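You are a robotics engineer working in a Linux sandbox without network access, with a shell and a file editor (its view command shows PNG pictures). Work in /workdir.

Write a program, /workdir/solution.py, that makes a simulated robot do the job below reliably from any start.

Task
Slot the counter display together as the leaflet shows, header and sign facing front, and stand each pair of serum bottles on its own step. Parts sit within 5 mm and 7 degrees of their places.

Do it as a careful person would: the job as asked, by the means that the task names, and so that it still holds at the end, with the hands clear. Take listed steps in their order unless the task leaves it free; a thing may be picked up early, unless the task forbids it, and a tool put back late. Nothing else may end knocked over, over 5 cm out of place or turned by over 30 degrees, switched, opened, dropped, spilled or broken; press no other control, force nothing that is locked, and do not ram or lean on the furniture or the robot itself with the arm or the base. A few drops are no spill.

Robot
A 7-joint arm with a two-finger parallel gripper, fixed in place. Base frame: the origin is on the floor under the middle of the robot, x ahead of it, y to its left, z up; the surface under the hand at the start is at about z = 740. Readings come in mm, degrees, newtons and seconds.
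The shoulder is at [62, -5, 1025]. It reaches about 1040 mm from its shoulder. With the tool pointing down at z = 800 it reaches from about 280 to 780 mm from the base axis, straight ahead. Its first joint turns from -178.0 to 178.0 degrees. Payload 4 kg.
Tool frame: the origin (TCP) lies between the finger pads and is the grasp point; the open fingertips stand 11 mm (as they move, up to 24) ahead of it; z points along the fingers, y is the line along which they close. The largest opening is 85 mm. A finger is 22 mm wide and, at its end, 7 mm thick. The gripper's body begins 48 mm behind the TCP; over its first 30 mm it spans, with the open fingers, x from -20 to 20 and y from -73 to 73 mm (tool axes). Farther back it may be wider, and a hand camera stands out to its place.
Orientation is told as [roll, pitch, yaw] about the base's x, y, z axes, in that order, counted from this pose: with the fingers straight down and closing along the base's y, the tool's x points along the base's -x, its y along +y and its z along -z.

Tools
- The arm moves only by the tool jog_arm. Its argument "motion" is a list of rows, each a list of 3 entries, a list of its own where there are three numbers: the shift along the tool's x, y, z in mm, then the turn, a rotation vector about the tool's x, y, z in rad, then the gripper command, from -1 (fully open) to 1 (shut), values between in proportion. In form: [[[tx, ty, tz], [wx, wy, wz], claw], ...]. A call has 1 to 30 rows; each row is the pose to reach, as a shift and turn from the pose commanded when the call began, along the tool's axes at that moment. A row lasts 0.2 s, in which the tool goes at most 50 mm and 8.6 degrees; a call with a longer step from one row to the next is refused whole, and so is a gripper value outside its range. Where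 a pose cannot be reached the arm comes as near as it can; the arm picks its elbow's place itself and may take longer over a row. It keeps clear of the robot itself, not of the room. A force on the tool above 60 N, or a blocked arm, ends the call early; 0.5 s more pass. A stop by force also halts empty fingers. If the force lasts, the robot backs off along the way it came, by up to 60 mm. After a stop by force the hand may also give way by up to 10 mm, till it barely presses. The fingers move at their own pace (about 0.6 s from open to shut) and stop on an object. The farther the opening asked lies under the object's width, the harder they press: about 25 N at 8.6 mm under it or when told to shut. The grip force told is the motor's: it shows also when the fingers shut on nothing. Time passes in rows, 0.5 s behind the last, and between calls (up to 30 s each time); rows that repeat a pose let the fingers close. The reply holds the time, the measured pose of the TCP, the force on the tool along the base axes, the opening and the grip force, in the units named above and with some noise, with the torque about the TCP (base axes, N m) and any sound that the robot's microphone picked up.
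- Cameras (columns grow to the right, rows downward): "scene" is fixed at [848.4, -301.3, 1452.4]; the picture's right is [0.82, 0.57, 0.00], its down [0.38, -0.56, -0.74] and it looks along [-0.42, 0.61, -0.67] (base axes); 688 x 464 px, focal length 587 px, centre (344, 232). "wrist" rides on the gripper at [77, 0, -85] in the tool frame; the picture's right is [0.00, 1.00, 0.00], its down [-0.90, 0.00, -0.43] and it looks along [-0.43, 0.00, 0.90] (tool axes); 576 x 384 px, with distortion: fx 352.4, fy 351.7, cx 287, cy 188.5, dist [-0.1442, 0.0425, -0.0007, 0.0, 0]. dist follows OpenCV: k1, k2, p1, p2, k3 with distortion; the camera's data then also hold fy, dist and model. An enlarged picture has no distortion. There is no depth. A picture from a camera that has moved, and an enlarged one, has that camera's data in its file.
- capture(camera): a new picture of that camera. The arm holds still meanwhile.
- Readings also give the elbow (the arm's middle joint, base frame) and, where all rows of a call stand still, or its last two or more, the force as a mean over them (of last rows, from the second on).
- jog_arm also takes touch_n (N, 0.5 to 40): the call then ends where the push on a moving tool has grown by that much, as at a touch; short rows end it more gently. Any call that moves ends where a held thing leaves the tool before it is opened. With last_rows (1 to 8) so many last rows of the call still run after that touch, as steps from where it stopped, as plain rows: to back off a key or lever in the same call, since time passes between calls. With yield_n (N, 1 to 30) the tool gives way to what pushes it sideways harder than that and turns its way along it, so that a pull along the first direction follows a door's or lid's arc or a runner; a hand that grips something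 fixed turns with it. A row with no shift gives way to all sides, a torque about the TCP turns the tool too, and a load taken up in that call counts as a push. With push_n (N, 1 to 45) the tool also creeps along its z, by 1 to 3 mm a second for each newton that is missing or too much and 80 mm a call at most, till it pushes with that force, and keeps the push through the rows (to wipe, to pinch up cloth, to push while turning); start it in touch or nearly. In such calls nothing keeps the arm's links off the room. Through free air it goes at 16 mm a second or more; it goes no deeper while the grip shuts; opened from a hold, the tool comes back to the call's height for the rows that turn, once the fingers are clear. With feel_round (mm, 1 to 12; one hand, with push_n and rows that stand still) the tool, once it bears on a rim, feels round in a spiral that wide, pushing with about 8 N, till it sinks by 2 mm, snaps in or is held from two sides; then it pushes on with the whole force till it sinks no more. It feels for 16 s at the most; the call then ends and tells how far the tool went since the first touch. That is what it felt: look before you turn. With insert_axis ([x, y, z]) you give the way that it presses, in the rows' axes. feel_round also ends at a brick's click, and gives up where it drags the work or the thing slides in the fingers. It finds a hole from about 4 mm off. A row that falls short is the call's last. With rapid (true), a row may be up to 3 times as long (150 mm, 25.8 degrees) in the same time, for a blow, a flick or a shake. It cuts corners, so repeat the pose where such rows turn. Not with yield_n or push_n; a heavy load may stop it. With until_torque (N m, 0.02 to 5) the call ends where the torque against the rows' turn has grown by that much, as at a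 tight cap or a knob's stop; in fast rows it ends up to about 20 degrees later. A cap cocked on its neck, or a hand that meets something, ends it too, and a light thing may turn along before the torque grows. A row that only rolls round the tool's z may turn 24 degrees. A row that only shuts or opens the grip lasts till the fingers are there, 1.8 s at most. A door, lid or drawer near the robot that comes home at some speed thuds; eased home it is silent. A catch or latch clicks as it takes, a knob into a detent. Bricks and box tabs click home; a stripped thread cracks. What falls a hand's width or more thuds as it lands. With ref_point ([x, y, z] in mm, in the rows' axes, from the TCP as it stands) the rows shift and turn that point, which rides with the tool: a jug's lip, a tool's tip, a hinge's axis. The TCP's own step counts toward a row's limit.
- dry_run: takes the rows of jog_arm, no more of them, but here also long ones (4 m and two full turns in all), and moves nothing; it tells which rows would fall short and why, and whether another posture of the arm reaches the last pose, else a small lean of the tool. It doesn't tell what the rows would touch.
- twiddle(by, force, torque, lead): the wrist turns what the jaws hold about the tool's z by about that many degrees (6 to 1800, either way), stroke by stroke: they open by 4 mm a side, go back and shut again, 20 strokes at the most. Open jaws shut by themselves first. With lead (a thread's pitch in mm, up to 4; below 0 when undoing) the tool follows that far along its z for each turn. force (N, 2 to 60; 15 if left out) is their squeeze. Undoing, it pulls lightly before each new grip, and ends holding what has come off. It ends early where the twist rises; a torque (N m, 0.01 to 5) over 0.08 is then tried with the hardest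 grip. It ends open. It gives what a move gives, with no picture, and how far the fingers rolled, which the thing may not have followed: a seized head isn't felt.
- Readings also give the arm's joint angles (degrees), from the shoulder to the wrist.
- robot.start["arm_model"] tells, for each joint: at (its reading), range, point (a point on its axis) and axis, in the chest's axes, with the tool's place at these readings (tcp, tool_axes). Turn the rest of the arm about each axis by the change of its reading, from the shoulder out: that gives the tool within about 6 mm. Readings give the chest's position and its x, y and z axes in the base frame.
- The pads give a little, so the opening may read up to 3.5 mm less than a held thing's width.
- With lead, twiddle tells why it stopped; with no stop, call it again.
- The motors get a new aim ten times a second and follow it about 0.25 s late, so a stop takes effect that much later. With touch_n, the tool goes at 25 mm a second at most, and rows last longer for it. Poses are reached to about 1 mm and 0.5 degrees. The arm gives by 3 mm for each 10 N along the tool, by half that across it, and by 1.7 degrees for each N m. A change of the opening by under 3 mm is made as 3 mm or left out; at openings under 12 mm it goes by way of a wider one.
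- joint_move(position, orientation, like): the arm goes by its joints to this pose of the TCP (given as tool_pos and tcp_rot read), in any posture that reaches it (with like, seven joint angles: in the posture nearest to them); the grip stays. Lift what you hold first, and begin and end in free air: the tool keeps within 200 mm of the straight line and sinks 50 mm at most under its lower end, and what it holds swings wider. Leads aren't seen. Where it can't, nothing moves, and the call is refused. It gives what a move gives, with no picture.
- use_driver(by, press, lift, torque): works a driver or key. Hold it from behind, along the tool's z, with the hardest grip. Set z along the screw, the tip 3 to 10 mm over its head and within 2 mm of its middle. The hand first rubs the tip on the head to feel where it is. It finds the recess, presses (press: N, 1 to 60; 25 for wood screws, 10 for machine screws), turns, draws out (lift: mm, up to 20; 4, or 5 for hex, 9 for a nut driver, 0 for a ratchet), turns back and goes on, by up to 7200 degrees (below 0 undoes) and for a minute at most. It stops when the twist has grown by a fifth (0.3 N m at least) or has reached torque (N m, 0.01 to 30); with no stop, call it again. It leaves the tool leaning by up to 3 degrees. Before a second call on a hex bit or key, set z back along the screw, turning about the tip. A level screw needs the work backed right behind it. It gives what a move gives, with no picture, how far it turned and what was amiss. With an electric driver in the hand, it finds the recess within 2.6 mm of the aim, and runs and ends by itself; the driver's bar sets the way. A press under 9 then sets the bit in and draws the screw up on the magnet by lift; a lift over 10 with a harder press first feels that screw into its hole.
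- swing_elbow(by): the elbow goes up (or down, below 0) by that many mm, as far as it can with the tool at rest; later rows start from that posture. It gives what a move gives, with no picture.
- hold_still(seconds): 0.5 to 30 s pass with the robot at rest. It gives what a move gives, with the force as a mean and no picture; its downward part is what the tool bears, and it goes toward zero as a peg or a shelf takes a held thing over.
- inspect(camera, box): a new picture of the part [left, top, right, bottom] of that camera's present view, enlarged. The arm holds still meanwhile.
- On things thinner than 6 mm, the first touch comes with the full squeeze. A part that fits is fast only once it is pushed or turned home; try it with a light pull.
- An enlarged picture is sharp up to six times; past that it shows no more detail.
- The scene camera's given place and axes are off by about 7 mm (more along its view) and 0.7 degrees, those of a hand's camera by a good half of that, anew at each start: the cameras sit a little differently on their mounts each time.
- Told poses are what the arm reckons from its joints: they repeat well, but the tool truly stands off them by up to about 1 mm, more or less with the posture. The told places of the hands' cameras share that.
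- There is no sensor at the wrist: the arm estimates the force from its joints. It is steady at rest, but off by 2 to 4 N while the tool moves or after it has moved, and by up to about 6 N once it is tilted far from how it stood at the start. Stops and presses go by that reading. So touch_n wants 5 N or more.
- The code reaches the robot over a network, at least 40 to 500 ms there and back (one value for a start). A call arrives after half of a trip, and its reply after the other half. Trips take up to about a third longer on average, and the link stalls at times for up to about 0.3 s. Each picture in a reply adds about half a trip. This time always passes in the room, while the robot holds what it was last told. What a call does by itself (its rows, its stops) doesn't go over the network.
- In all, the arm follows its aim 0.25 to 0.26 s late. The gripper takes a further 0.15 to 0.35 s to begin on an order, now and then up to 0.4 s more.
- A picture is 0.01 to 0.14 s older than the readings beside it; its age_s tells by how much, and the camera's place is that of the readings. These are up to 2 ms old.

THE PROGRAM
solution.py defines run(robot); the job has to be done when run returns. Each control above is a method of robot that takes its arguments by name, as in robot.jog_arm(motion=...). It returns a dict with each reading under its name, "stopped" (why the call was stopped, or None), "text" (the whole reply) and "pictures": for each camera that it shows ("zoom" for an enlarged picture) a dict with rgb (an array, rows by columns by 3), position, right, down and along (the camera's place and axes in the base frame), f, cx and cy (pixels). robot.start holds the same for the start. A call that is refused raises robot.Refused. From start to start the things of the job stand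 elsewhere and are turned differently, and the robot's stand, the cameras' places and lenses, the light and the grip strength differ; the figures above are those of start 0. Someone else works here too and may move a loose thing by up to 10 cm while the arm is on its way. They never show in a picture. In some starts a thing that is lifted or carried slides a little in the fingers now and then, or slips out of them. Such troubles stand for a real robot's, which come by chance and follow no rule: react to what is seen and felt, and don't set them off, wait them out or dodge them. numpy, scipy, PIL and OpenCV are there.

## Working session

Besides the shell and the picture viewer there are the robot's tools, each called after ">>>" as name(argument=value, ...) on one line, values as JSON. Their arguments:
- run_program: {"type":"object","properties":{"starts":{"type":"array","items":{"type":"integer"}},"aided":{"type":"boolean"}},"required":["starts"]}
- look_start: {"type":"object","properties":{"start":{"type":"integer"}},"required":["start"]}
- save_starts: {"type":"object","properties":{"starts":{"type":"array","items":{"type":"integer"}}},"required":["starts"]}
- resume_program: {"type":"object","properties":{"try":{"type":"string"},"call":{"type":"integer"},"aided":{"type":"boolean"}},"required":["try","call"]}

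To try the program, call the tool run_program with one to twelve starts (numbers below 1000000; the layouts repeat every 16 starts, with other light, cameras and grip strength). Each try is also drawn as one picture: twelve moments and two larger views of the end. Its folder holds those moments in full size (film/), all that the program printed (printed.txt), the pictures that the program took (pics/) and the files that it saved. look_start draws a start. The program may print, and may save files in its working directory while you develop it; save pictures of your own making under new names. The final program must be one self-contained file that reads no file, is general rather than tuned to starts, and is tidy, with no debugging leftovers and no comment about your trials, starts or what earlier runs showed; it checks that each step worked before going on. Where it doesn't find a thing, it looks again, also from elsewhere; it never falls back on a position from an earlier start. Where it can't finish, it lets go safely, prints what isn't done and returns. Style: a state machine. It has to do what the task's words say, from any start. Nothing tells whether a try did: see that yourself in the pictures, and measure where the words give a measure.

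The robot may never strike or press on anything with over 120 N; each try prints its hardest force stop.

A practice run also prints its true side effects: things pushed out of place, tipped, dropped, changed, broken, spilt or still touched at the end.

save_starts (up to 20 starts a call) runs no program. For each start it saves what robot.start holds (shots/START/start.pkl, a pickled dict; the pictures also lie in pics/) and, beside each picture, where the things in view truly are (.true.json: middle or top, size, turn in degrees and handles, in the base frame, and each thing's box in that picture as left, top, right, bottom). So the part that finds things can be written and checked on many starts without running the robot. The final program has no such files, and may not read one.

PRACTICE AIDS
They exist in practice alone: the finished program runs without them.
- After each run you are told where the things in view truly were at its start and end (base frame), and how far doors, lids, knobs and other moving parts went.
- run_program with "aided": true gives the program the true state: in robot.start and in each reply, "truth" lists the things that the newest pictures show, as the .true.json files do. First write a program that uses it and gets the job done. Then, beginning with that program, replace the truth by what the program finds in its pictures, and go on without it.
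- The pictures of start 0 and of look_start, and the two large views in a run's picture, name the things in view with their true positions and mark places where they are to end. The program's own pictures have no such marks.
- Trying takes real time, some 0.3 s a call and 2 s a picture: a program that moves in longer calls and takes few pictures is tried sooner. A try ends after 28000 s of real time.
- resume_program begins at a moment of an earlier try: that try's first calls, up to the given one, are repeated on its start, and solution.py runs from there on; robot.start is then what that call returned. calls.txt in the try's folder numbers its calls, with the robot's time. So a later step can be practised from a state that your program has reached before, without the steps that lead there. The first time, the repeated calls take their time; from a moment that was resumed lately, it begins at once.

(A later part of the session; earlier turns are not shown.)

```bash
cd /workdir && cat src/d_bench.py
```

```text
from c_arm import *


# ------------------------------------------------------------------ where things are

BOARD_LEVEL = 748.0
BOARD = (-380, 380), (-200, 120)        # round the plinth's middle
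GROUND = Solids.join([Solids.box(*BOARD, (-8, 0)), Solids.box((-900, 900), (-260, 900), (-200, -8))])
# The room that is left to the leaflet and to what may stand on the table to both sides.
SURROUNDINGS = Solids.join([Solids.box((-360, 380), (0, 200), (0, 320)).at(shift(0, 135, 0) @ turn(X, -30)),
                            Solids.box((-900, -560), (-240, 900), (-8, 130)),
                            Solids.box((560, 900), (-240, 900), (-8, 130))])
LOOSELY = 12, 10                        # how far off a part may be that is still in its seat
STOCK = {STEP: 3, SIDE: 2, HEADER: 1, SIGN: 1, **{bottle: 2 for bottle in BOTTLES}}


@dataclass(eq=False)
class Spot:
    """A pose in which a part can rest, and how it goes in or comes out there."""
    shape: Shape
    pose: np.ndarray
    depth: float        # the lift that frees the part
    mouth: float        # the height over the part's middle about which it may lean
    lean: float         # the most that it may lean meanwhile
    name: str = ""      # of a seat in the display
    on: tuple = ()      # the seats of the parts that carry it
    base: Body = None   # the rack or plinth in whose slot it lies

    @property
    def risk(self):
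        """The cost of setting a part down here: a plate that stands free may topple."""
        return 2.0 if self.shape in RACKS and self.base is None else 0.0

    def wedges_at(self, lean):
        """How far over its seat the header binds in its forks when it leans that much."""
        if self.shape is not HEADER or not self.on:
            return 0.0
        return max(FORK_TOP - FORK_FLOOR - 4 - 2 / np.tan(np.radians(lean + 0.1)), 0)


def make_seats():
    """The parts' places in the plinth's frame, in the leaflet's order."""
    side_z = SIDE_SLOT_FLOOR + 76
    sides = tuple(Spot(SIDE, shift(x, SIDE_Y, side_z), 20, -58, 2, name + " side")
                  for x, name in ((SIDE_X, "right"), (-SIDE_X, "left")))
    steps = [Spot(STEP, shift(0, SIDE_Y + y, side_z + z - 3), 52, 3, 12.5, name + " step", sides)
             for (y, z), name in zip(TREADS, ("front", "middle", "top"))]
    header = Spot(HEADER, shift(0, SIDE_Y + FORK_Y, side_z + FORK_FLOOR + 32.5), 47, -9, 21, "header", sides)
    bottles = [Spot(bottle, step.pose @ shift(x, 0, RECESS_FLOOR + 34), 6, -31, 2, f"{name} {bottle.name}", (step,))
               for step, bottle in zip(steps[::-1], BOTTLES[::-1])
               for x, name in ((-RECESS_X, "left"), (RECESS_X, "right"))]
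    sign = Spot(SIGN, shift(0, SIGN_Y, SIGN_SLOT_FLOOR + 21), 14, -9, 2, "sign")
    return [*sides, *steps, header, *bottles, sign]


SEATS = make_seats()
# The turns in which a plate can stand in a slot that runs along x.
STANDS = {SIDE: [turn(Z, 90), turn(Z, 90) @ turn(X, -90)],
          HEADER: [turn(Y, spin) for spin in (0, 90, -90)],
          SIGN: [turn(Y, spin) for spin in (0, 90, -90, 180)]}
PLINTH_SLOTS = {SIDE: [shift(x, SIDE_Y, SIDE_SLOT_FLOOR) @ turn(Z, 90) for x in (-SIDE_X, SIDE_X)],
                SIGN: [shift(0, SIGN_Y, SIGN_SLOT_FLOOR)]}


def standing(shape, foot, attitude):
    """The pose in which a part, turned to an attitude, has its lowest edge or face at a foot."""
    points = apply(attitude, shape.points)
    lowest = points[points[:, 2] < points[:, 2].min() + 0.5]
    middle = (lowest.min(0) + lowest.max(0)) / 2
    return foot @ shift(-middle[0], -middle[1], -points[:, 2].min()) @ attitude


def nearest_twin(shape, pose, like):
    return max((pose @ twin for twin in shape.twins), key=lambda T: (T[:3, :3] * like[:3, :3]).sum())


def misfit(shape, pose, wanted):
    """The shift (along wanted's axes) and the angle between two poses of a part."""
    turned = norm(offset(wanted, nearest_twin(shape, pose, wanted))[3:])
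    return offset(wanted, pose)[:3], angle(pose[:3, 2], wanted[:3, 2]) if shape.round else turned


def convincing(shape, fit, plainly=0.0):
    """Whether the pictures show the part where the fit has it."""
    return fit.seen > (25 if shape.round else 50) and fit.support > shape.proof + plainly * (1 - shape.proof)


def together(fits):
    seen = sum(fit.seen for fit in fits)
    return Fit(fits[0].pose, seen, sum(fit.seen * fit.support for fit in fits) / max(seen, 1))


def grid(frame, xs, ys, spacing):
    return apply(frame, np.mgrid[xs[0]:xs[1]:spacing, ys[0]:ys[1]:spacing, 0:1].reshape(3, -1).T)


def upside_down(sign, views, others):
    """Whether the pictures show the lettering in the half of the sign that was taken for the lower."""
    halves = [grid(sign.pose @ shift(0, -2, 0) @ turn(X, 90), (-20, 21), zs, 1.5) for zs in ((4, 13), (-13, -4))]
    reds = [], []
    for view in views:
        if angle(view.eye - place(sign.pose), -sign.pose[:3, 1]) < 70:
            for points, red in zip(halves, reds):
                at = view.project(points)
                shown = view.holds(at, 2) & ~Solids.join([view.hand, others]).hide(view.eye, points, 0.5)
                red.extend(tint(view.rgb(at))[0][shown])
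    return min(map(len, reds)) > 20 and np.mean(reds[0]) > np.mean(reds[1]) + 0.12


class Bench:
    """The plinth, the parts that have been found and the things that they stand on."""

    def __init__(self, plinth_pose):
        self.plinth = Body(PLINTH, plinth_pose)
        self.frame = plinth_pose @ shift(0, 0, -13)     # on the board, where the plinth first stood
        self.parts = []
        self.homes = []                                 # where parts stood at first
        self.racks = []
        self.traces = {}                                # for each shape, the poses near which a part was lost
        self.refusals = set()                           # slots' bases and the shapes that didn't go in there

    @property
    def level(self):
        return place(self.frame)[2]

    @property
    def bodies(self):
        return [self.plinth, *self.parts]

    def solids(self, but=()):
        return Solids.join(body.solids for body in self.bodies + self.racks if body not in but)

    def supports(self, but=()):
        """All that a part may rest on."""
        return Solids.join([self.solids(but), GROUND.at(self.frame)])

    def obstacles(self, but=()):
        return Solids.join([self.supports(but), SURROUNDINGS.at(self.frame)])

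    def note_homes(self):
        """Keeps the parts' first places as spots to set them down at, and the racks there."""
        self.homes = [Body(part.shape, part.pose) for part in self.parts]
        for part in self.parts:
            if part.shape in RACKS:
                along = np.cross(part.pose[:3, :3] @ part.shape.normal, Z)
                pose = shift(*place(part.pose)[:2], self.level + 6) @ turn(Z, heading(along))
                self.racks.append(Body(RACKS[part.shape], pose))

    def at_home(self, part):
        return any(norm(place(part.pose) - place(home.pose)) < 6 for home in self.homes)

    def lose(self, part):
        """Forgets where a part is, but not where it was."""
        self.parts.remove(part)
        self.traces[part.shape] = [part.pose]

    def missing(self):
        return [shape for shape, count in STOCK.items()
                for _ in range(count - sum(part.shape is shape for part in self.parts))]

    # -------------------------------------------------------------- seats and other spots

    def seat_pose(self, seat):
        return self.plinth.pose @ seat.pose

    def occupant(self, seat, shifted, turned):
        """The part that sits in a seat, off by less than a shift and a turn, if any."""
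        for part in self.parts:
            if part.shape is seat.shape:
                by, degrees = misfit(part.shape, part.pose, self.seat_pose(seat))
                if norm(by) < shifted and degrees < turned:
                    return part
        return None

    def goal(self, seat):
        """A seat as a spot on the bench, following the parts that carry it."""
        pose = self.seat_pose(seat)
        mouth = apply(pose, Z * seat.mouth)
        drift = np.zeros(3)
        for below in seat.on:
            part, nominal = self.occupant(below, *LOOSELY), self.seat_pose(below)
            if part:
                drift += apply(nearest_twin(part.shape, part.pose, nominal) @ inv(nominal), mouth) - mouth
        return replace(seat, pose=shift(drift / max(len(seat.on), 1)) @ pose, base=self.plinth)

    def over_plinth(self, body):
        return (np.abs(apply(inv(self.plinth.pose), place(body.pose))[:2]) < (100, 111)).all()

    def mounted(self):
        """The plinth and the parts that stand on it."""
        return [body for body in self.bodies if self.over_plinth(body)]

    def spot_of(self, body):
        """How a part comes out of where it rests."""
        shape, pose = body.shape, body.pose
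        bottom = body.points[:, 2].min() - place(pose)[2]
        for seat in SEATS:
            by, degrees = misfit(shape, pose, self.seat_pose(seat))
            if seat.shape is shape and norm(by) < 25 and degrees < 25:
                return Spot(shape, pose, seat.depth, seat.mouth, seat.lean + 2)
        if shape in RACKS and abs(pose[2, :3] @ shape.normal) < 0.3:
            return Spot(shape, pose, 20 if self.over_plinth(body) else 13, bottom + 8, 9)
        return Spot(shape, pose, 3, bottom, 22 if shape is STEP and pose[2, 2] > 0.97 else 3)

    def unhooking(self, part):
        """The turns that bring a step level when it hangs aslant on another part by its upper notch."""
        tilt = angle(part.pose[:3, 2], Z)
        if part.shape is not STEP or not 7 < tilt < 70:
            return []
        notch = apply(part.pose, (SIDE_X * np.sign(part.pose[2, 0]), 0, -6))
        if self.solids([part]).clearance(notch[None]) > 3:
            return []
        axis = unit(np.cross(part.pose[:3, 2], Z))
        return [turned_about(notch, axis, degrees) for degrees in np.linspace(0, tilt, 8)[1:]]

    def slots(self, shape):
        """The slots that take a plate: each as its base and a frame on its floor."""
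        slots = [(rack, rack.pose @ shift(0, 0, -6)) for rack in self.racks
                 if rack.shape is not RACKS[SIGN] or shape is SIGN]
        slots += [(self.plinth, self.plinth.pose @ floor) for floor in PLINTH_SLOTS.get(shape, ())]
        return [(base, floor) for base, floor in slots if (base, shape) not in self.refusals]

    def clearings(self, part, attitude, near):
        """Up to two poses of a part, turned to an attitude, where the board has room for it."""
        taken = np.concatenate([body.points for body in self.bodies + self.racks if body is not part])
        pose = standing(part.shape, UPRIGHT, attitude)
        spots = grid(UPRIGHT, *BOARD, 15)
        prints = (spots[:, None] + apply(pose, part.shape.points[::len(part.shape.points) // 50]))[..., :2]
        room = KDTree(apply(inv(self.frame), taken)[:, :2]).query(prints, distance_upper_bound=60)[0].min(1)
        within = (np.abs(prints - np.mean(BOARD, 1)) < np.ptp(BOARD, axis=1) / 2).all((1, 2))
        inland = prints[..., 1].min(1) - BOARD[1][0] + 10
        worth = np.minimum(room, inland).clip(None, 60) - 0.08 * norm(apply(self.frame, spots) - near, axis=1)
        poses, free = [], within & (room > 12)
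        while free.any() and len(poses) < 2:
            best = spots[free][worth[free].argmax()]
            free &= norm(spots - best, axis=1) > 200
            poses.append(self.frame @ shift(best) @ pose)
        return poses

    def stages(self, part, near, anyhow):
        """Free spots to set a part down at; anyhow includes those in other attitudes."""
        shape = part.shape
        if shape in RACKS:
            places = [(base, standing(shape, floor @ flip, stand)) for base, floor in self.slots(shape)
                      for flip in (UPRIGHT, HALF_TURN) for stand in STANDS[shape][:None if anyhow else 1]]
        else:
            places = [(None, home.pose) for home in self.homes if home.shape is shape]
        if anyhow and shape is not SIGN:
            places += [(None, pose) for rest in STANDS.get(shape, [UPRIGHT]) + shape.rests[1:]
                       for yaw in range(0, shape.headings(rest), 45)
                       for pose in self.clearings(part, turn(Z, yaw) @ rest, near)]
        bodies = [(base, Body(shape, pose)) for base, pose in places]
        return [replace(self.spot_of(body), lean=2, base=base) for base, body in bodies
                if self.solids([part, base]).clearance(body.points) > 5]

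    # -------------------------------------------------------------- keeping track

    def follow_up(self, views, extra=(), reaches=(7, 4, *NEAR)):
        """Fits all that is known to new pictures and takes over what they bear out.

        extra holds the Plays of bodies that may have moved farther than the rest.
        Returns each body's Fit.
        """
        special = [play.bodies[0] for play in extra]
        mounted = self.mounted()
        bodies = self.bodies + [body for body in special if body not in self.bodies]
        plays = [Play(mounted, (6, 6, 1, 0.05, 0.05, 2)), *extra]
        for part in self.parts:
            if part not in special:
                give, tilt = 0.6 if part in mounted else 2.5, 0.8 if part.shape in RACKS else 0.2
                plays.append(Play([part], (give, give, 0.4, tilt, tilt, give / 2)))
        fixed = {view.camera: (1, 1, 1, 0.08, 0.08, 0.08) for view in views if not view.camera.on_hand}
        mounts = {camera: camera.correction for camera in fixed}
        fits = dict(zip(bodies, refine(bodies, views, plays, reaches, self.solids(bodies), fixed)))
        for camera, mount in mounts.items():
            camera.correction = mount
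        display = together([fits[body] for body in mounted])
        for body, fit in fits.items():
            riding = body in mounted and body not in special
            if convincing(PLINTH, display) if riding else convincing(body.shape, fit):
                body.pose = fit.pose
        return {**fits, self.plinth: display}

    def relocate(self, views):
        """Looks for the plinth round where it was and moves what stands on it along; True if found."""
        mounted, best = self.mounted(), None
        spots = grid(self.plinth.pose @ shift(0, 0, -13), (-130, 130), (-130, 130), 8)
        for seed in search(PLINTH, views, resting_poses(PLINTH, views, spots)):
            for facing in (UPRIGHT, HALF_TURN):
                move = seed.pose @ facing @ inv(self.plinth.pose)
                moved = [Body(body.shape, move @ body.pose) for body in mounted]
                fits = refine(moved, views, [Play(moved, RESTING)], FAR)
                if best is None or together(fits).merit > together(best).merit:
                    best = fits
        found = best is not None and convincing(PLINTH, together(best))
        if found:
            adopt(mounted, best)
        return found

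    def recount(self, views, plainly=0.0):
        """Checks every part against the pictures and looks for the missing; True if all are found.

        A missing part has to show by so much more plainly than one that is where it was.
        """
        if not convincing(PLINTH, self.follow_up(views)[self.plinth]):
            self.relocate(views)
        for shape in dict.fromkeys(self.missing()):
            self.find(shape, views, plainly)
        fits = self.follow_up(views, reaches=NEAR)
        gone = [part for part in self.parts if fits[part].seen > 150 and not convincing(part.shape, fits[part])]
        for part in gone:
            self.lose(part)
        for shape in dict.fromkeys(self.missing() if gone else ()):
            self.find(shape, views, plainly)
        for part in self.parts:
            if part.shape is SIGN and upside_down(part, views, self.solids([part])):
                part.pose = part.pose @ turn(Y, 180)
        return not self.missing()

    def floor(self, shape, back):
        """Places on and beside the board, up to so far back, where a part may rest."""
        small = shape.round or shape is SIGN
        return grid(self.frame, (-520, 520), (-260 if small else -205, back), 5 if small else 7)

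    def find_upright(self, shape, views):
        """Looks for the parts of a shape that stand on the board."""
        poses = resting_poses(shape, views, self.floor(shape, 150))
        self.admit(shape, search(shape, views, poses, self.solids(), False, 14, STOCK[shape]), views, RESTING)

    def find(self, shape, views, plainly):
        """Looks for the missing parts of a shape, however they stand, lie or lean."""
        masked = [view.without(self.bodies + self.racks) for view in views]
        traces = self.traces.get(shape, [])
        spots = np.r_[self.floor(shape, 220), grid(self.plinth.pose @ shift(0, 0, 13), (-100, 100), (-111, 111), 6)]
        space = apply(self.frame, np.moveaxis(np.mgrid[-520:520:8, -260:260:8, 0:230:8], 0, -1))
        guesses = [resting_poses(shape, masked, spots, rest) for rest in shape.rests]
        guesses += [resting_poses(shape, masked, spots[norm(spots - place(pose), axis=1) < 130]) for pose in traces[:1]]
        guesses += [loose_poses(shape, masked, space, 8, colour) for colour in {shape.colour, shape.back}]
        likely = [self.seat_pose(seat) for seat in SEATS if seat.shape is shape] + traces
        fits = [fit_one(shape, pose, views, (5,) * 6, self.solids(), FAR[1:]) for pose in likely]
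        for poses in guesses:
            fits += search(shape, masked, poses, self.solids(), True, 5, self.missing().count(shape))
        self.admit(shape, fits, views, (2,) * 6, plainly)

    def admit(self, shape, fits, views, freedom, plainly=0.0):
        """Takes up the best of these fits that show plainly and rest on something without cutting into it."""
        for fit in sorted(fits, key=lambda fit: -fit.merit):
            if shape in self.missing():
                fit = fit_one(shape, fit.pose, views, freedom, self.solids(), NEAR[1:])
                part = Body(shape, fit.pose)
                if (convincing(shape, fit, plainly) and fit.least > shape.proof / 2
                        and self.obstacles().clearance(part.points) < 6
                        and self.supports([self.plinth]).clearance(part.points) > (-9.5 if shape.round else -3.5)
                        and self.solids().clearance(part.solids.poses[:, :3, 3]) > 0):
                    self.parts.append(part)


def adopt(bodies, fits):
    for body, fit in zip(bodies, fits):
        body.pose = fit.pose


def balance_on_plinth(views, plinth_pose):
    """Takes a camera's colour cast from the plinth's bare top."""
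    patch = grid(plinth_pose @ shift(0, 0, 13), (-55, 56), (-80, 100), 10)
    pixels = []
    for view in views:
        at = view.project(patch)
        pixels.append(view.rgb(at)[view.holds(at, 2) & ~view.hand.hide(view.eye, patch, 5)] / view.camera.gains)
    if sum(map(len, pixels)) > 30:
        views[0].camera.balance(np.concatenate(pixels), PLINTH_RGB)


def find_plinth(view):
    """The plinth's rough pose from one picture, or None."""
    spots = grid(shift(0, 0, BOARD_LEVEL), (-400, 1000), (-1000, 1000), 10)
    fits = search(PLINTH, [view], resting_poses(PLINTH, [view], spots))
    fits = [fit_one(PLINTH, fit.pose, [view], (20, 20, 10, 1, 1, 20), reaches=FAR) for fit in fits]
    best = max(fits, key=lambda fit: fit.merit, default=None)
    return best.pose if best and best.seen > 450 and best.support > 0.5 else None


def take_stock(views, rough):
    """Corrects the wrist camera on the plinth and finds the parts; None if it isn't the plinth."""
    camera, mount = views[0].camera, (4, 4, 6, 0.5, 0.5, 0.5)
    camera.correction = np.eye(4)
    spots = grid(shift(*place(rough)[:2], BOARD_LEVEL), (-120, 120), (-120, 120), 8)
    seeds = [(fit, np.eye(4)) for fit in search(PLINTH, views, resting_poses(PLINTH, views, spots))]
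    for _ in range(3):
        trials = []
        for (seed, camera.correction), facing in product(seeds, (UPRIGHT, HALF_TURN)):
            body = Body(PLINTH, levelled(seed.pose, BOARD_LEVEL + 13) @ facing)
            plays = [Play([body], (20, 20, 3, 0, 0, 20))]
            trials.append((refine([body], views, plays, (14, *FAR), cameras={camera: mount})[0], camera.correction))
        seeds = sorted(trials, key=lambda trial: -trial[0].merit)[:1]
    if not seeds or seeds[0][0].support < 0.55:
        return None
    fit, camera.correction = seeds[0]
    balance_on_plinth(views, fit.pose)
    bench = Bench(fit.pose)
    for shape in STOCK:
        bench.find_upright(shape, views)
    bodies = bench.bodies
    plays = [Play([body], (5, 5, 0.2, 0, 0, 5)) for body in bodies] + [Play(bodies, (0, 0, 3, 0, 0, 0))]
    adopt(bodies, refine(bodies, views, plays, NEAR, cameras={camera: mount}))
    bench.frame = bench.plinth.pose @ shift(0, 0, -13)
    bench.note_homes()
    return bench


def correct_scene_camera(bench, views):
    """Lines the scene camera up with the things whose poses the wrist camera has measured."""
    camera, racks = views[0].camera, bench.solids(bench.bodies)
    trials = []
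    for tilt in [(0, 0), (0.7, 0.7), (0.7, -0.7), (-0.7, 0.7), (-0.7, -0.7)]:
        camera.correction = turn([*tilt, 0])
        fits = refine(bench.bodies, views, [], (20, 14, *FAR), racks, {camera: (7, 7, 10, 0.8, 0.8, 0.8)})
        trials.append((sum(fit.merit for fit in fits), camera.correction))
    camera.correction = max(trials, key=lambda trial: trial[0])[1]
    balance_on_plinth(views, bench.plinth.pose)
```

```bash
cd /workdir && cat src/b_vision.py
```

```text
from a_geometry import *


# ------------------------------------------------------------------ pictures

# Per colour: middle and spread of log(R/G) and of log(B/G), and the least log brightness.
PALETTE = np.array([(0.14, 0.08, -0.25, 0.10, 3.8),     # kraft
                    (0.11, 0.11, -0.15, 0.13, 3.3),     # cut edge
                    (-0.62, 0.27, 0.01, 0.14, 3.0),     # teal
                    (0.00, 0.07, -0.01, 0.08, 4.1),     # white
                    (0.95, 0.35, -0.12, 0.30, 3.2),     # red
                    (0.40, 0.15, 0.11, 0.09, 3.5),      # pink
                    (0.21, 0.12, 0.44, 0.20, 3.3),      # purple
                    (0.16, 0.14, -0.88, 0.36, 3.3)],    # yellow
                   np.float32)


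def tint(rgb):
    logs = np.log(rgb + np.float32(8))
    return logs[..., 0] - logs[..., 1], logs[..., 2] - logs[..., 1], logs.mean(-1)


def likeness(tints, colour):
    """How well pixels match a colour of the palette, from 0 to 1."""
    red, blue, light = tints
    red0, red_spread, blue0, blue_spread, darkest = np.moveaxis(PALETTE[colour], -1, 0)
    apart = ((red - red0) / red_spread) ** 2 + ((blue - blue0) / blue_spread) ** 2
    return np.clip((light - darkest) * 4 + 0.5, 0, 1) / (1 + (apart / 1.6) ** 3)


PLINTH_RGB, BRIGHTEST_RGB = (147, 127, 97), (165, 165, 160)


class Camera:
    """What has been learnt about one camera: the error of its mount and its colour cast."""

    def __init__(self, on_hand=False):
        self.on_hand = on_hand
        self.correction = np.eye(4)
        self.gains = np.ones(3, np.float32)

    def balance(self, rgb, standard):
        """Sets the gains so that pixels like these come out in the standard colour."""
        self.gains = (np.array(standard) / np.maximum(np.median(rgb, axis=0), 1)).astype(np.float32)


class View:
    """One picture with its camera, and the hand as it stood when the picture was taken."""

    def __init__(self, picture, camera, hand):
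        self.camera, self.hand = camera, hand
        self.told = shift(picture["position"])
        left, _, right = np.linalg.svd(np.array([picture[k] for k in ("right", "down", "along")]).T)
        self.told[:3, :3] = left @ right
        self.f, self.fy = picture["f"], picture.get("fy", picture["f"])
        self.cx, self.cy = picture["cx"] - 0.5, picture["cy"] - 0.5
        self.dist = [float(k) for k in picture.get("dist", ())]
        self.image = cv2.GaussianBlur(np.asarray(picture["rgb"], np.float32), (0, 0), 0.7)
        self.height, self.width = self.image.shape[:2]
        self.mapped = None, None

    @property
    def pose(self):
        return self.told @ self.camera.correction

    @property
    def eye(self):
        return place(self.pose)

    def pixels(self, ahead):
        """Pixel places of points given in the camera's frame; far outside if not in view."""
        depth = np.maximum(ahead[..., 2], 1)
        x, y = ahead[..., 0] / depth, ahead[..., 1] / depth
        if self.dist:
            k1, k2, p1, p2, k3 = self.dist
            r2 = np.minimum(x * x + y * y, 2)
            scale = 1 + r2 * (k1 + r2 * (k2 + r2 * k3))
            x, y = (x * scale + 2 * p1 * x * y + p2 * (r2 + 2 * x * x),
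                    y * scale + 2 * p2 * x * y + p1 * (r2 + 2 * y * y))
        u = np.where(ahead[..., 2] > 5, self.cx + self.f * x, -1e3)
        return np.clip(np.stack([u, self.cy + self.fy * y], -1), -1e4, 1e4)

    def project(self, points):
        return self.pixels(apply(inv(self.pose), points))

    def trace(self, ahead, along):
        """Pixel places of edge points, the way out of their faces, and pixels per mm."""
        at = self.pixels(ahead)
        way = unit(self.pixels(ahead + along * 0.5) - at)
        return at, np.stack([-way[..., 1], way[..., 0]], -1), self.f / np.maximum(ahead[..., 2], 5)

    def holds(self, at, margin=0):
        return ((at[..., 0] > margin) & (at[..., 0] < self.width - 1 - margin)
                & (at[..., 1] > margin) & (at[..., 1] < self.height - 1 - margin))

    def rgb(self, at):
        grid = np.atleast_3d(at).astype(np.float32) if at.ndim == 3 else at[None].astype(np.float32)
        values = cv2.remap(self.image, grid, None, cv2.INTER_LINEAR, borderMode=cv2.BORDER_REPLICATE)
        return values.reshape(*at.shape[:-1], 3) * self.camera.gains

    def brightest(self):
        pixels = self.image[::4, ::4].reshape(-1, 3)
        return pixels[pixels.sum(1) >= np.percentile(pixels.sum(1), 75)]

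    @property
    def maps(self):
        """Each colour's likeness over the picture."""
        if self.mapped[0] is not self.camera.gains:
            tints = tint(self.image * self.camera.gains)
            maps = [cv2.GaussianBlur(likeness(tints, c), (0, 0), 1.0) for c in range(len(PALETTE))]
            self.mapped = self.camera.gains, np.array(maps)
        return self.mapped[1]

    @cached_property
    def clear(self):
        """For each colour, where the picture tells of it: that is where the hand doesn't cover it."""
        return np.tile(self.beside(self.hand), (len(PALETTE), 1, 1))

    def without(self, bodies):
        """The same view, telling nothing of the colours of these bodies where it shows them."""
        view = copy(self)
        view.clear = self.clear.copy()
        for body in bodies:
            view.clear[[body.shape.colour, body.shape.back]] &= self.beside(body.solids)
        return view

    def beside(self, solids):
        covered = np.zeros((self.height, self.width), np.uint8)
        for solid in zip(solids.poses, solids.halves, solids.radii):
            ahead = apply(inv(self.pose), Solids(*solid).surface(12))
            at = self.pixels(ahead[ahead[:, 2] > 25])
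            if len(at) > 2:
                cv2.fillConvexPoly(covered, cv2.convexHull(at.astype(np.int32)), 1)
        return covered == 0

    def look_up(self, at, colour):
        """A colour's likeness at pixel places, and whether the picture tells of them."""
        u = np.clip(at[..., 0] + 0.5, 0, self.width - 1).astype(np.intp)
        v = np.clip(at[..., 1] + 0.5, 0, self.height - 1).astype(np.intp)
        return self.maps[colour, v, u], self.holds(at) & self.clear[colour, v, u]


# ------------------------------------------------------------------ fitting models to edges

RESTING = (20, 20, 0.5, 0.1, 0.1, 20)       # how far a pose may be off: shifts, then turns
ANY_POSE = (20, 20, 20, 20, 20, 20)
NEAR = (3, 2, 1.2, 1.2)                     # how far to look for edges, round by round
FAR = (10, 7, 5, *NEAR)


@dataclass(eq=False)
class Body:
    shape: Shape
    pose: np.ndarray

    @property
    def solids(self):
        return self.shape.solids.at(self.pose)

    @property
    def points(self):
        return apply(self.pose, self.shape.points)


class Play:
    """How far some bodies may be off together, along and about the axes of a frame."""

    def __init__(self, bodies, freedom, frame=None, reach=np.inf):
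        self.bodies, self.freedom, self.reach = bodies, freedom, reach
        self.frame = shift(place(bodies[0].pose)) if frame is None else frame


@dataclass
class Fit:
    pose: np.ndarray
    seen: float         # mm of outline that the pictures should show
    support: float      # the share of it that they do show
    least: float = 1.0  # that share among the edges of the direction that shows worst

    @property
    def merit(self):
        return self.seen * (self.support - 0.33)


def match_edges(shape, pose, view, others, reach):
    """Looks across the model's outline for the picture's edges.

    Returns the points, the change of their miss with their place, the miss in mm,
    its uncertainty, the quality of each match, the length that it stands for and its direction.
    """
    edges = shape.edges
    edges = Edges(edges.table[edges.showing(apply(inv(pose), view.eye))])
    to_camera = inv(view.pose) @ pose
    ahead = apply(to_camera, edges.point)
    at, out, scale = view.trace(ahead, edges.along @ to_camera[:3, :3].T)
    points = apply(pose, edges.point)
    keep = view.holds(at, 5)
    if keep.any():
        sight = points[keep] + unit(view.eye - points[keep]) * 1.5
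        keep[keep] = ~(view.hand.hide(view.eye, sight, 0.8) | others.hide(view.eye, sight, 0.3)
                       | shape.solids.at(pose).hide(view.eye, sight, -0.7))
    if not keep.any():
        return None
    edges = Edges(edges.table[keep])
    ahead, at, out, scale, points = ahead[keep], at[keep], out[keep], scale[keep], points[keep]

    spread = np.clip(reach * scale, 2.0, 50)
    steps = np.arange(-np.ceil(spread.max()) - 4, np.ceil(spread.max()) + 4.1, 0.5)
    line = at[:, None] + steps[:, None] * out[:, None]
    beside = np.stack([out[:, 1], -out[:, 0]], -1)[:, None]
    rgb = (view.rgb(line - beside) + view.rgb(line) + view.rgb(line + beside)) / 3
    change = norm(rgb[:, 8:-4] - rgb[:, 4:-8], axis=-1)
    light = (rgb[:, 8:-4] + rgb[:, 4:-8]).mean(-1) / 2
    # A bottle in the hand is seen at such a slant that its gloss hides its colour.
    glossy = shape.round and view.camera.on_hand and norm(view.eye - place(pose)) < 160
    inside = 1.0 if glossy else likeness(tint(rgb[:, 1:-11]), edges.colour[:, None])
    quality = inside * np.tanh(change / (light + 25) * 4)
    quality[:, 1:-1] *= (change[:, 1:-1] >= change[:, :-2]) & (change[:, 1:-1] > change[:, 2:])
    steps = steps[6:-6]
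    quality *= (np.abs(steps) <= spread[:, None]) & view.holds(line[:, 6:-6], 2)
    best = (quality * np.exp(-0.7 * (steps / spread[:, None]) ** 2))[:, 1:-1].argmax(1) + 1
    rows = np.arange(len(best))
    before, peak, after = (change[rows, best + k] for k in (-1, 0, 1))
    fine = np.clip(0.25 * (after - before) / np.maximum(2 * peak - before - after, 1e-3), -0.25, 0.25)
    miss = (steps[best] + fine) / scale

    slope = np.stack([((view.pixels(ahead + axis * 0.2) - at) * out).sum(1) for axis in np.eye(3)], 1)
    slope = slope / (0.2 * scale[:, None]) @ view.pose[:3, :3].T
    foreshortened = norm(np.cross(edges.along @ pose[:3, :3].T, unit(view.eye - points)), axis=1)
    error = np.hypot(0.2, 0.5 / scale)
    return points, slope, miss, error, quality[rows, best], edges.length * foreshortened, edges.along


def refine(bodies, views, plays, reaches, others=Solids(), cameras=None):
    """Moves models onto the pictures' edges and returns one Fit for each body.

    reaches tells how far to look in each round. cameras maps each camera that is to be
    corrected along with the bodies to its freedom.
    """
    cameras = cameras or {}
    mounts = {camera: camera.correction for camera in cameras}
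    block = {camera: len(plays) + k for k, camera in enumerate(cameras)}
    spread = np.concatenate([np.zeros(0), *(play.freedom for play in plays), *cameras.values()])
    prior = 1 / np.maximum(spread, 1e-3) ** 2
    x = np.zeros((len(spread) // 6, 6))

    def pose_of(body):
        pose = body.pose
        for play, change in zip(plays, x):
            if body in play.bodies:
                pose = play.frame @ twist(change) @ inv(play.frame) @ pose
        return pose

    def lever(frame, points, slope):
        return np.c_[slope @ frame[:3, :3], np.radians(np.cross(points - place(frame), slope)) @ frame[:3, :3]]

    for reach in reaches:
        poses = [pose_of(body) for body in bodies]
        solids = [body.shape.solids.at(pose) for body, pose in zip(bodies, poses)]
        rows, tally = [], np.zeros((len(bodies), 2, 3))
        for k, (body, pose) in enumerate(zip(bodies, poses)):
            rest = Solids.join([others, *solids[:k], *solids[k + 1:]]).near(place(pose), 260)
            within = min([reach] + [play.reach for play in plays if body in play.bodies])
            for view in views:
                found = match_edges(body.shape, pose, view, rest, within)
                if found is None:
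                    continue
                points, slope, miss, error, quality, length, along = found
                J = np.zeros((len(miss), *x.shape))
                for n, play in enumerate(plays):
                    if body in play.bodies:
                        J[:, n] = lever(play.frame, points, slope)
                if view.camera in cameras:
                    J[:, block[view.camera]] = -lever(view.pose, points, slope)
                rows.append(np.c_[J.reshape(len(miss), -1), miss, error, quality ** 2 * length / 8])
                shown = (quality > 0.25) & (np.abs(miss) < 0.5 + 2 * error)
                tally[k] += np.array([length, length * shown]) @ along ** 2
        if not rows:
            break
        rows = np.concatenate(rows)
        J, (miss, error, weight) = rows[:, :-3], rows[:, -3:].T
        step = np.zeros(x.size)
        for width in (reach, reach / 2, reach / 3, reach / 4):
            w = weight / error ** 2 / (1 + ((miss - J @ step) / np.maximum(1.3 * error, width)) ** 2) ** 2
            step = np.linalg.solve(J.T @ (J * w[:, None]) + np.diag(prior), J.T @ (w * miss) - prior * x.ravel())
        x += step.reshape(x.shape)
        for camera, n in block.items():
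            camera.correction = mounts[camera] @ twist(x[n])
    return [Fit(pose_of(body), seen.sum(), shown.sum() / max(seen.sum(), 1),
                (shown / np.maximum(seen, 1))[seen >= 0.15 * seen.sum()].min())
            for body, (seen, shown) in zip(bodies, tally)]


def fit_one(shape, pose, views, freedom, others=Solids(), reaches=NEAR, frame=None):
    body = Body(shape, pose)
    return refine([body], views, [Play([body], freedom, frame)], reaches, others)[0]


# ------------------------------------------------------------------ searching for parts

def colour_scores(shape, poses, views, depth, others=None, stride=1):
    """How well each pose puts the model's colours just inside its outline and not outside."""
    edges = Edges(shape.sparse_edges.table[::stride])
    total = np.zeros(len(poses))
    for view in views:
        shown = np.ones(len(edges.point), bool)
        if others is not None:
            shown = ~others.hide(view.eye, apply(poses[0], edges.point), -1)
        within = np.flatnonzero(view.holds(view.project(poses[:, :3, 3]), -60))
        for batch in np.array_split(within, len(within) // 2000 + 1):
            T = (inv(view.pose) @ poses[batch]).astype(np.float32)
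            R, origin = T[:, :3, :3], T[:, :3, 3]
            eyes = -np.einsum("nij,ni->nj", R, origin)
            n, k = np.nonzero(edges.showing(eyes) & shown)
            ahead = np.einsum("nij,nj->ni", R[n], edges.point[k].astype(np.float32)) + origin[n]
            along = np.einsum("nij,nj->ni", R[n], edges.along[k].astype(np.float32))
            at, out, scale = view.trace(ahead, along)
            across = out * np.maximum(scale * depth, 1.5)[:, None]
            inner, known = view.look_up(at - across, edges.colour[k])
            outer, _ = view.look_up(at + across, edges.colour[k])
            weight = known * edges.length[k]
            if not shape.round:
                weight = weight * np.clip(4 * (unit(eyes[n] - edges.point[k]) * edges.normal[k]).sum(1), 0, 1)
            total[batch] += np.bincount(n, (inner * (1.3 - outer) - 0.45) * weight, len(T))
    return total


def climb(shape, pose, views, spread, others=None, rounds=6):
    """Improves a pose's colour score by trying ever smaller random changes."""
    random = np.random.default_rng(0)
    best = pose[None]
    for k in range(rounds):
        change = random.normal(size=(160, 6)) * spread * 0.68 ** k
        change[:len(best)] = 0
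        poses = best[np.arange(len(change)) % len(best)]
        poses[:, :3, :3] = Rotation.from_rotvec(change[:, 3:], degrees=True).as_matrix() @ poses[:, :3, :3]
        poses[:, :3, 3] += change[:, :3]
        scores = colour_scores(shape, poses, views, max(shape.band * 0.8 ** k, 1.5), others)
        best = poses[np.argsort(-scores)[:6]]
    return best[0]


def colour_at(points, views, colour):
    """How plainly the pictures show a colour at each point."""
    shown, known = np.swapaxes([view.look_up(view.project(points), colour) for view in views], 0, 1)
    return (shown * known).sum(0) / (known.sum(0) + 0.5)


def spread_out(turns, middles):
    poses = np.tile(turns, (len(middles), 1, 1))
    poses[:, :3, 3] += np.repeat(middles, len(turns), 0)
    return poses


def resting_poses(shape, views, spots, rest=UPRIGHT):
    """Poses in one way of lying, at those spots of a top where the part's colour stands out."""
    heights = apply(rest, shape.points)[:, 2]
    middles = spots - Z * heights.min()
    probes = middles + Z * (heights.max() if shape in (PLINTH, STEP) else 0)
    colour = shape.back if rest[2, 1] > 0.9 else shape.colour
    near = (X, -X, Y, -Y, Z, -Z) if shape in (SIGN, HEADER) else (np.zeros(3),)
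    strength = np.max([colour_at(probes + step * 10, views, colour) for step in near], 0)
    if colour == WHITE:
        ring = [turn(Z, yaw)[:3, 0] * 30 for yaw in range(0, 360, 45)]
        strength -= np.min([colour_at(probes + step, views, colour) for step in ring], 0)
    order = np.argsort(-strength)[:2500 if colour == WHITE else 900]
    turns = np.array([turn(Z, yaw) @ rest for yaw in range(5, shape.headings(rest), 10)])
    return spread_out(turns, middles[order[strength[order] > 0.12]])


def loose_poses(shape, views, space, spacing, colour):
    """Poses in every attitude round the blobs of one of the part's colours in a grid of points."""
    size = np.ptp(shape.points, axis=0).max() / spacing
    points = space.reshape(-1, 3)
    strength = colour_at(points, views, colour).reshape(space.shape[:3]) ** 2
    blobs = gaussian_filter(strength, size / 10) - 0.8 * gaussian_filter(strength, (size / 3, size / 3, 0))
    turns = np.tile(np.eye(4), (150 if shape.round else 700, 1, 1))
    turns[:, :3, :3] = Rotation.random(len(turns), 0).as_matrix()
    turns[:, :3, 3] = -turns[:, :3, :3] @ shape.points.mean(0)
    return spread_out(turns, points[np.argsort(-blobs.ravel())[:160]])


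def search(shape, views, poses, others=Solids(), tilts=False, seeds=4, wanted=1):
    """Finds parts from rough poses; returns Fits, the likeliest first.

    It ends when the wanted number show plainly, or when that many seeds have been tried.
    """
    if len(others.poses) and len(poses):
        middles, index = np.unique(poses[:, :3, 3].round(), axis=0, return_inverse=True)
        free = np.concatenate([others.distances(some).min(0) > 0.5 for some in np.array_split(middles, 20)])
        poses = poses[free[index.ravel()]]
    if not len(poses):
        return []
    poses = poses[np.argsort(-colour_scores(shape, poses, views, shape.band, stride=5))[:5000]]
    scores = colour_scores(shape, poses, views, shape.band)
    fits = []
    while len(fits) < seeds and wanted and scores.max() > -np.inf:
        seed = poses[scores.argmax()]
        alike = np.einsum("nij,ij->n", poses[:, :3, :3], seed[:3, :3]) > 2.6
        scores[alike & (norm(poses[:, :3, 3] - place(seed), axis=1) < 25)] = -np.inf
        pose = climb(shape, seed, views, (6, 6, 6, 7, 7, 7) if tilts else (5, 5, 0, 0, 0, 6), others)
        freedom = ANY_POSE if tilts else RESTING
        fit = fit_one(shape, pose, views, freedom, others, (4, *NEAR))
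        rivals = [fit_one(shape, fit.pose @ change, views, freedom, others) for change in shape.lookalikes]
        fit = max([fit, *rivals], key=lambda fit: fit.support * (fit.seen > 50))
        solids = shape.solids.at(fit.pose)
        if fit.support > shape.proof + 0.2 and fit.least > shape.proof and others.clearance(solids.poses[:, :3, 3]) > 0:
            scores[solids.distances(poses[:, :3, 3]).min(0) < 10] = -np.inf
            others, wanted = Solids.join([others, solids]), wanted - 1
        fits.append(fit)
    return sorted(fits, key=lambda fit: -fit.merit)
```

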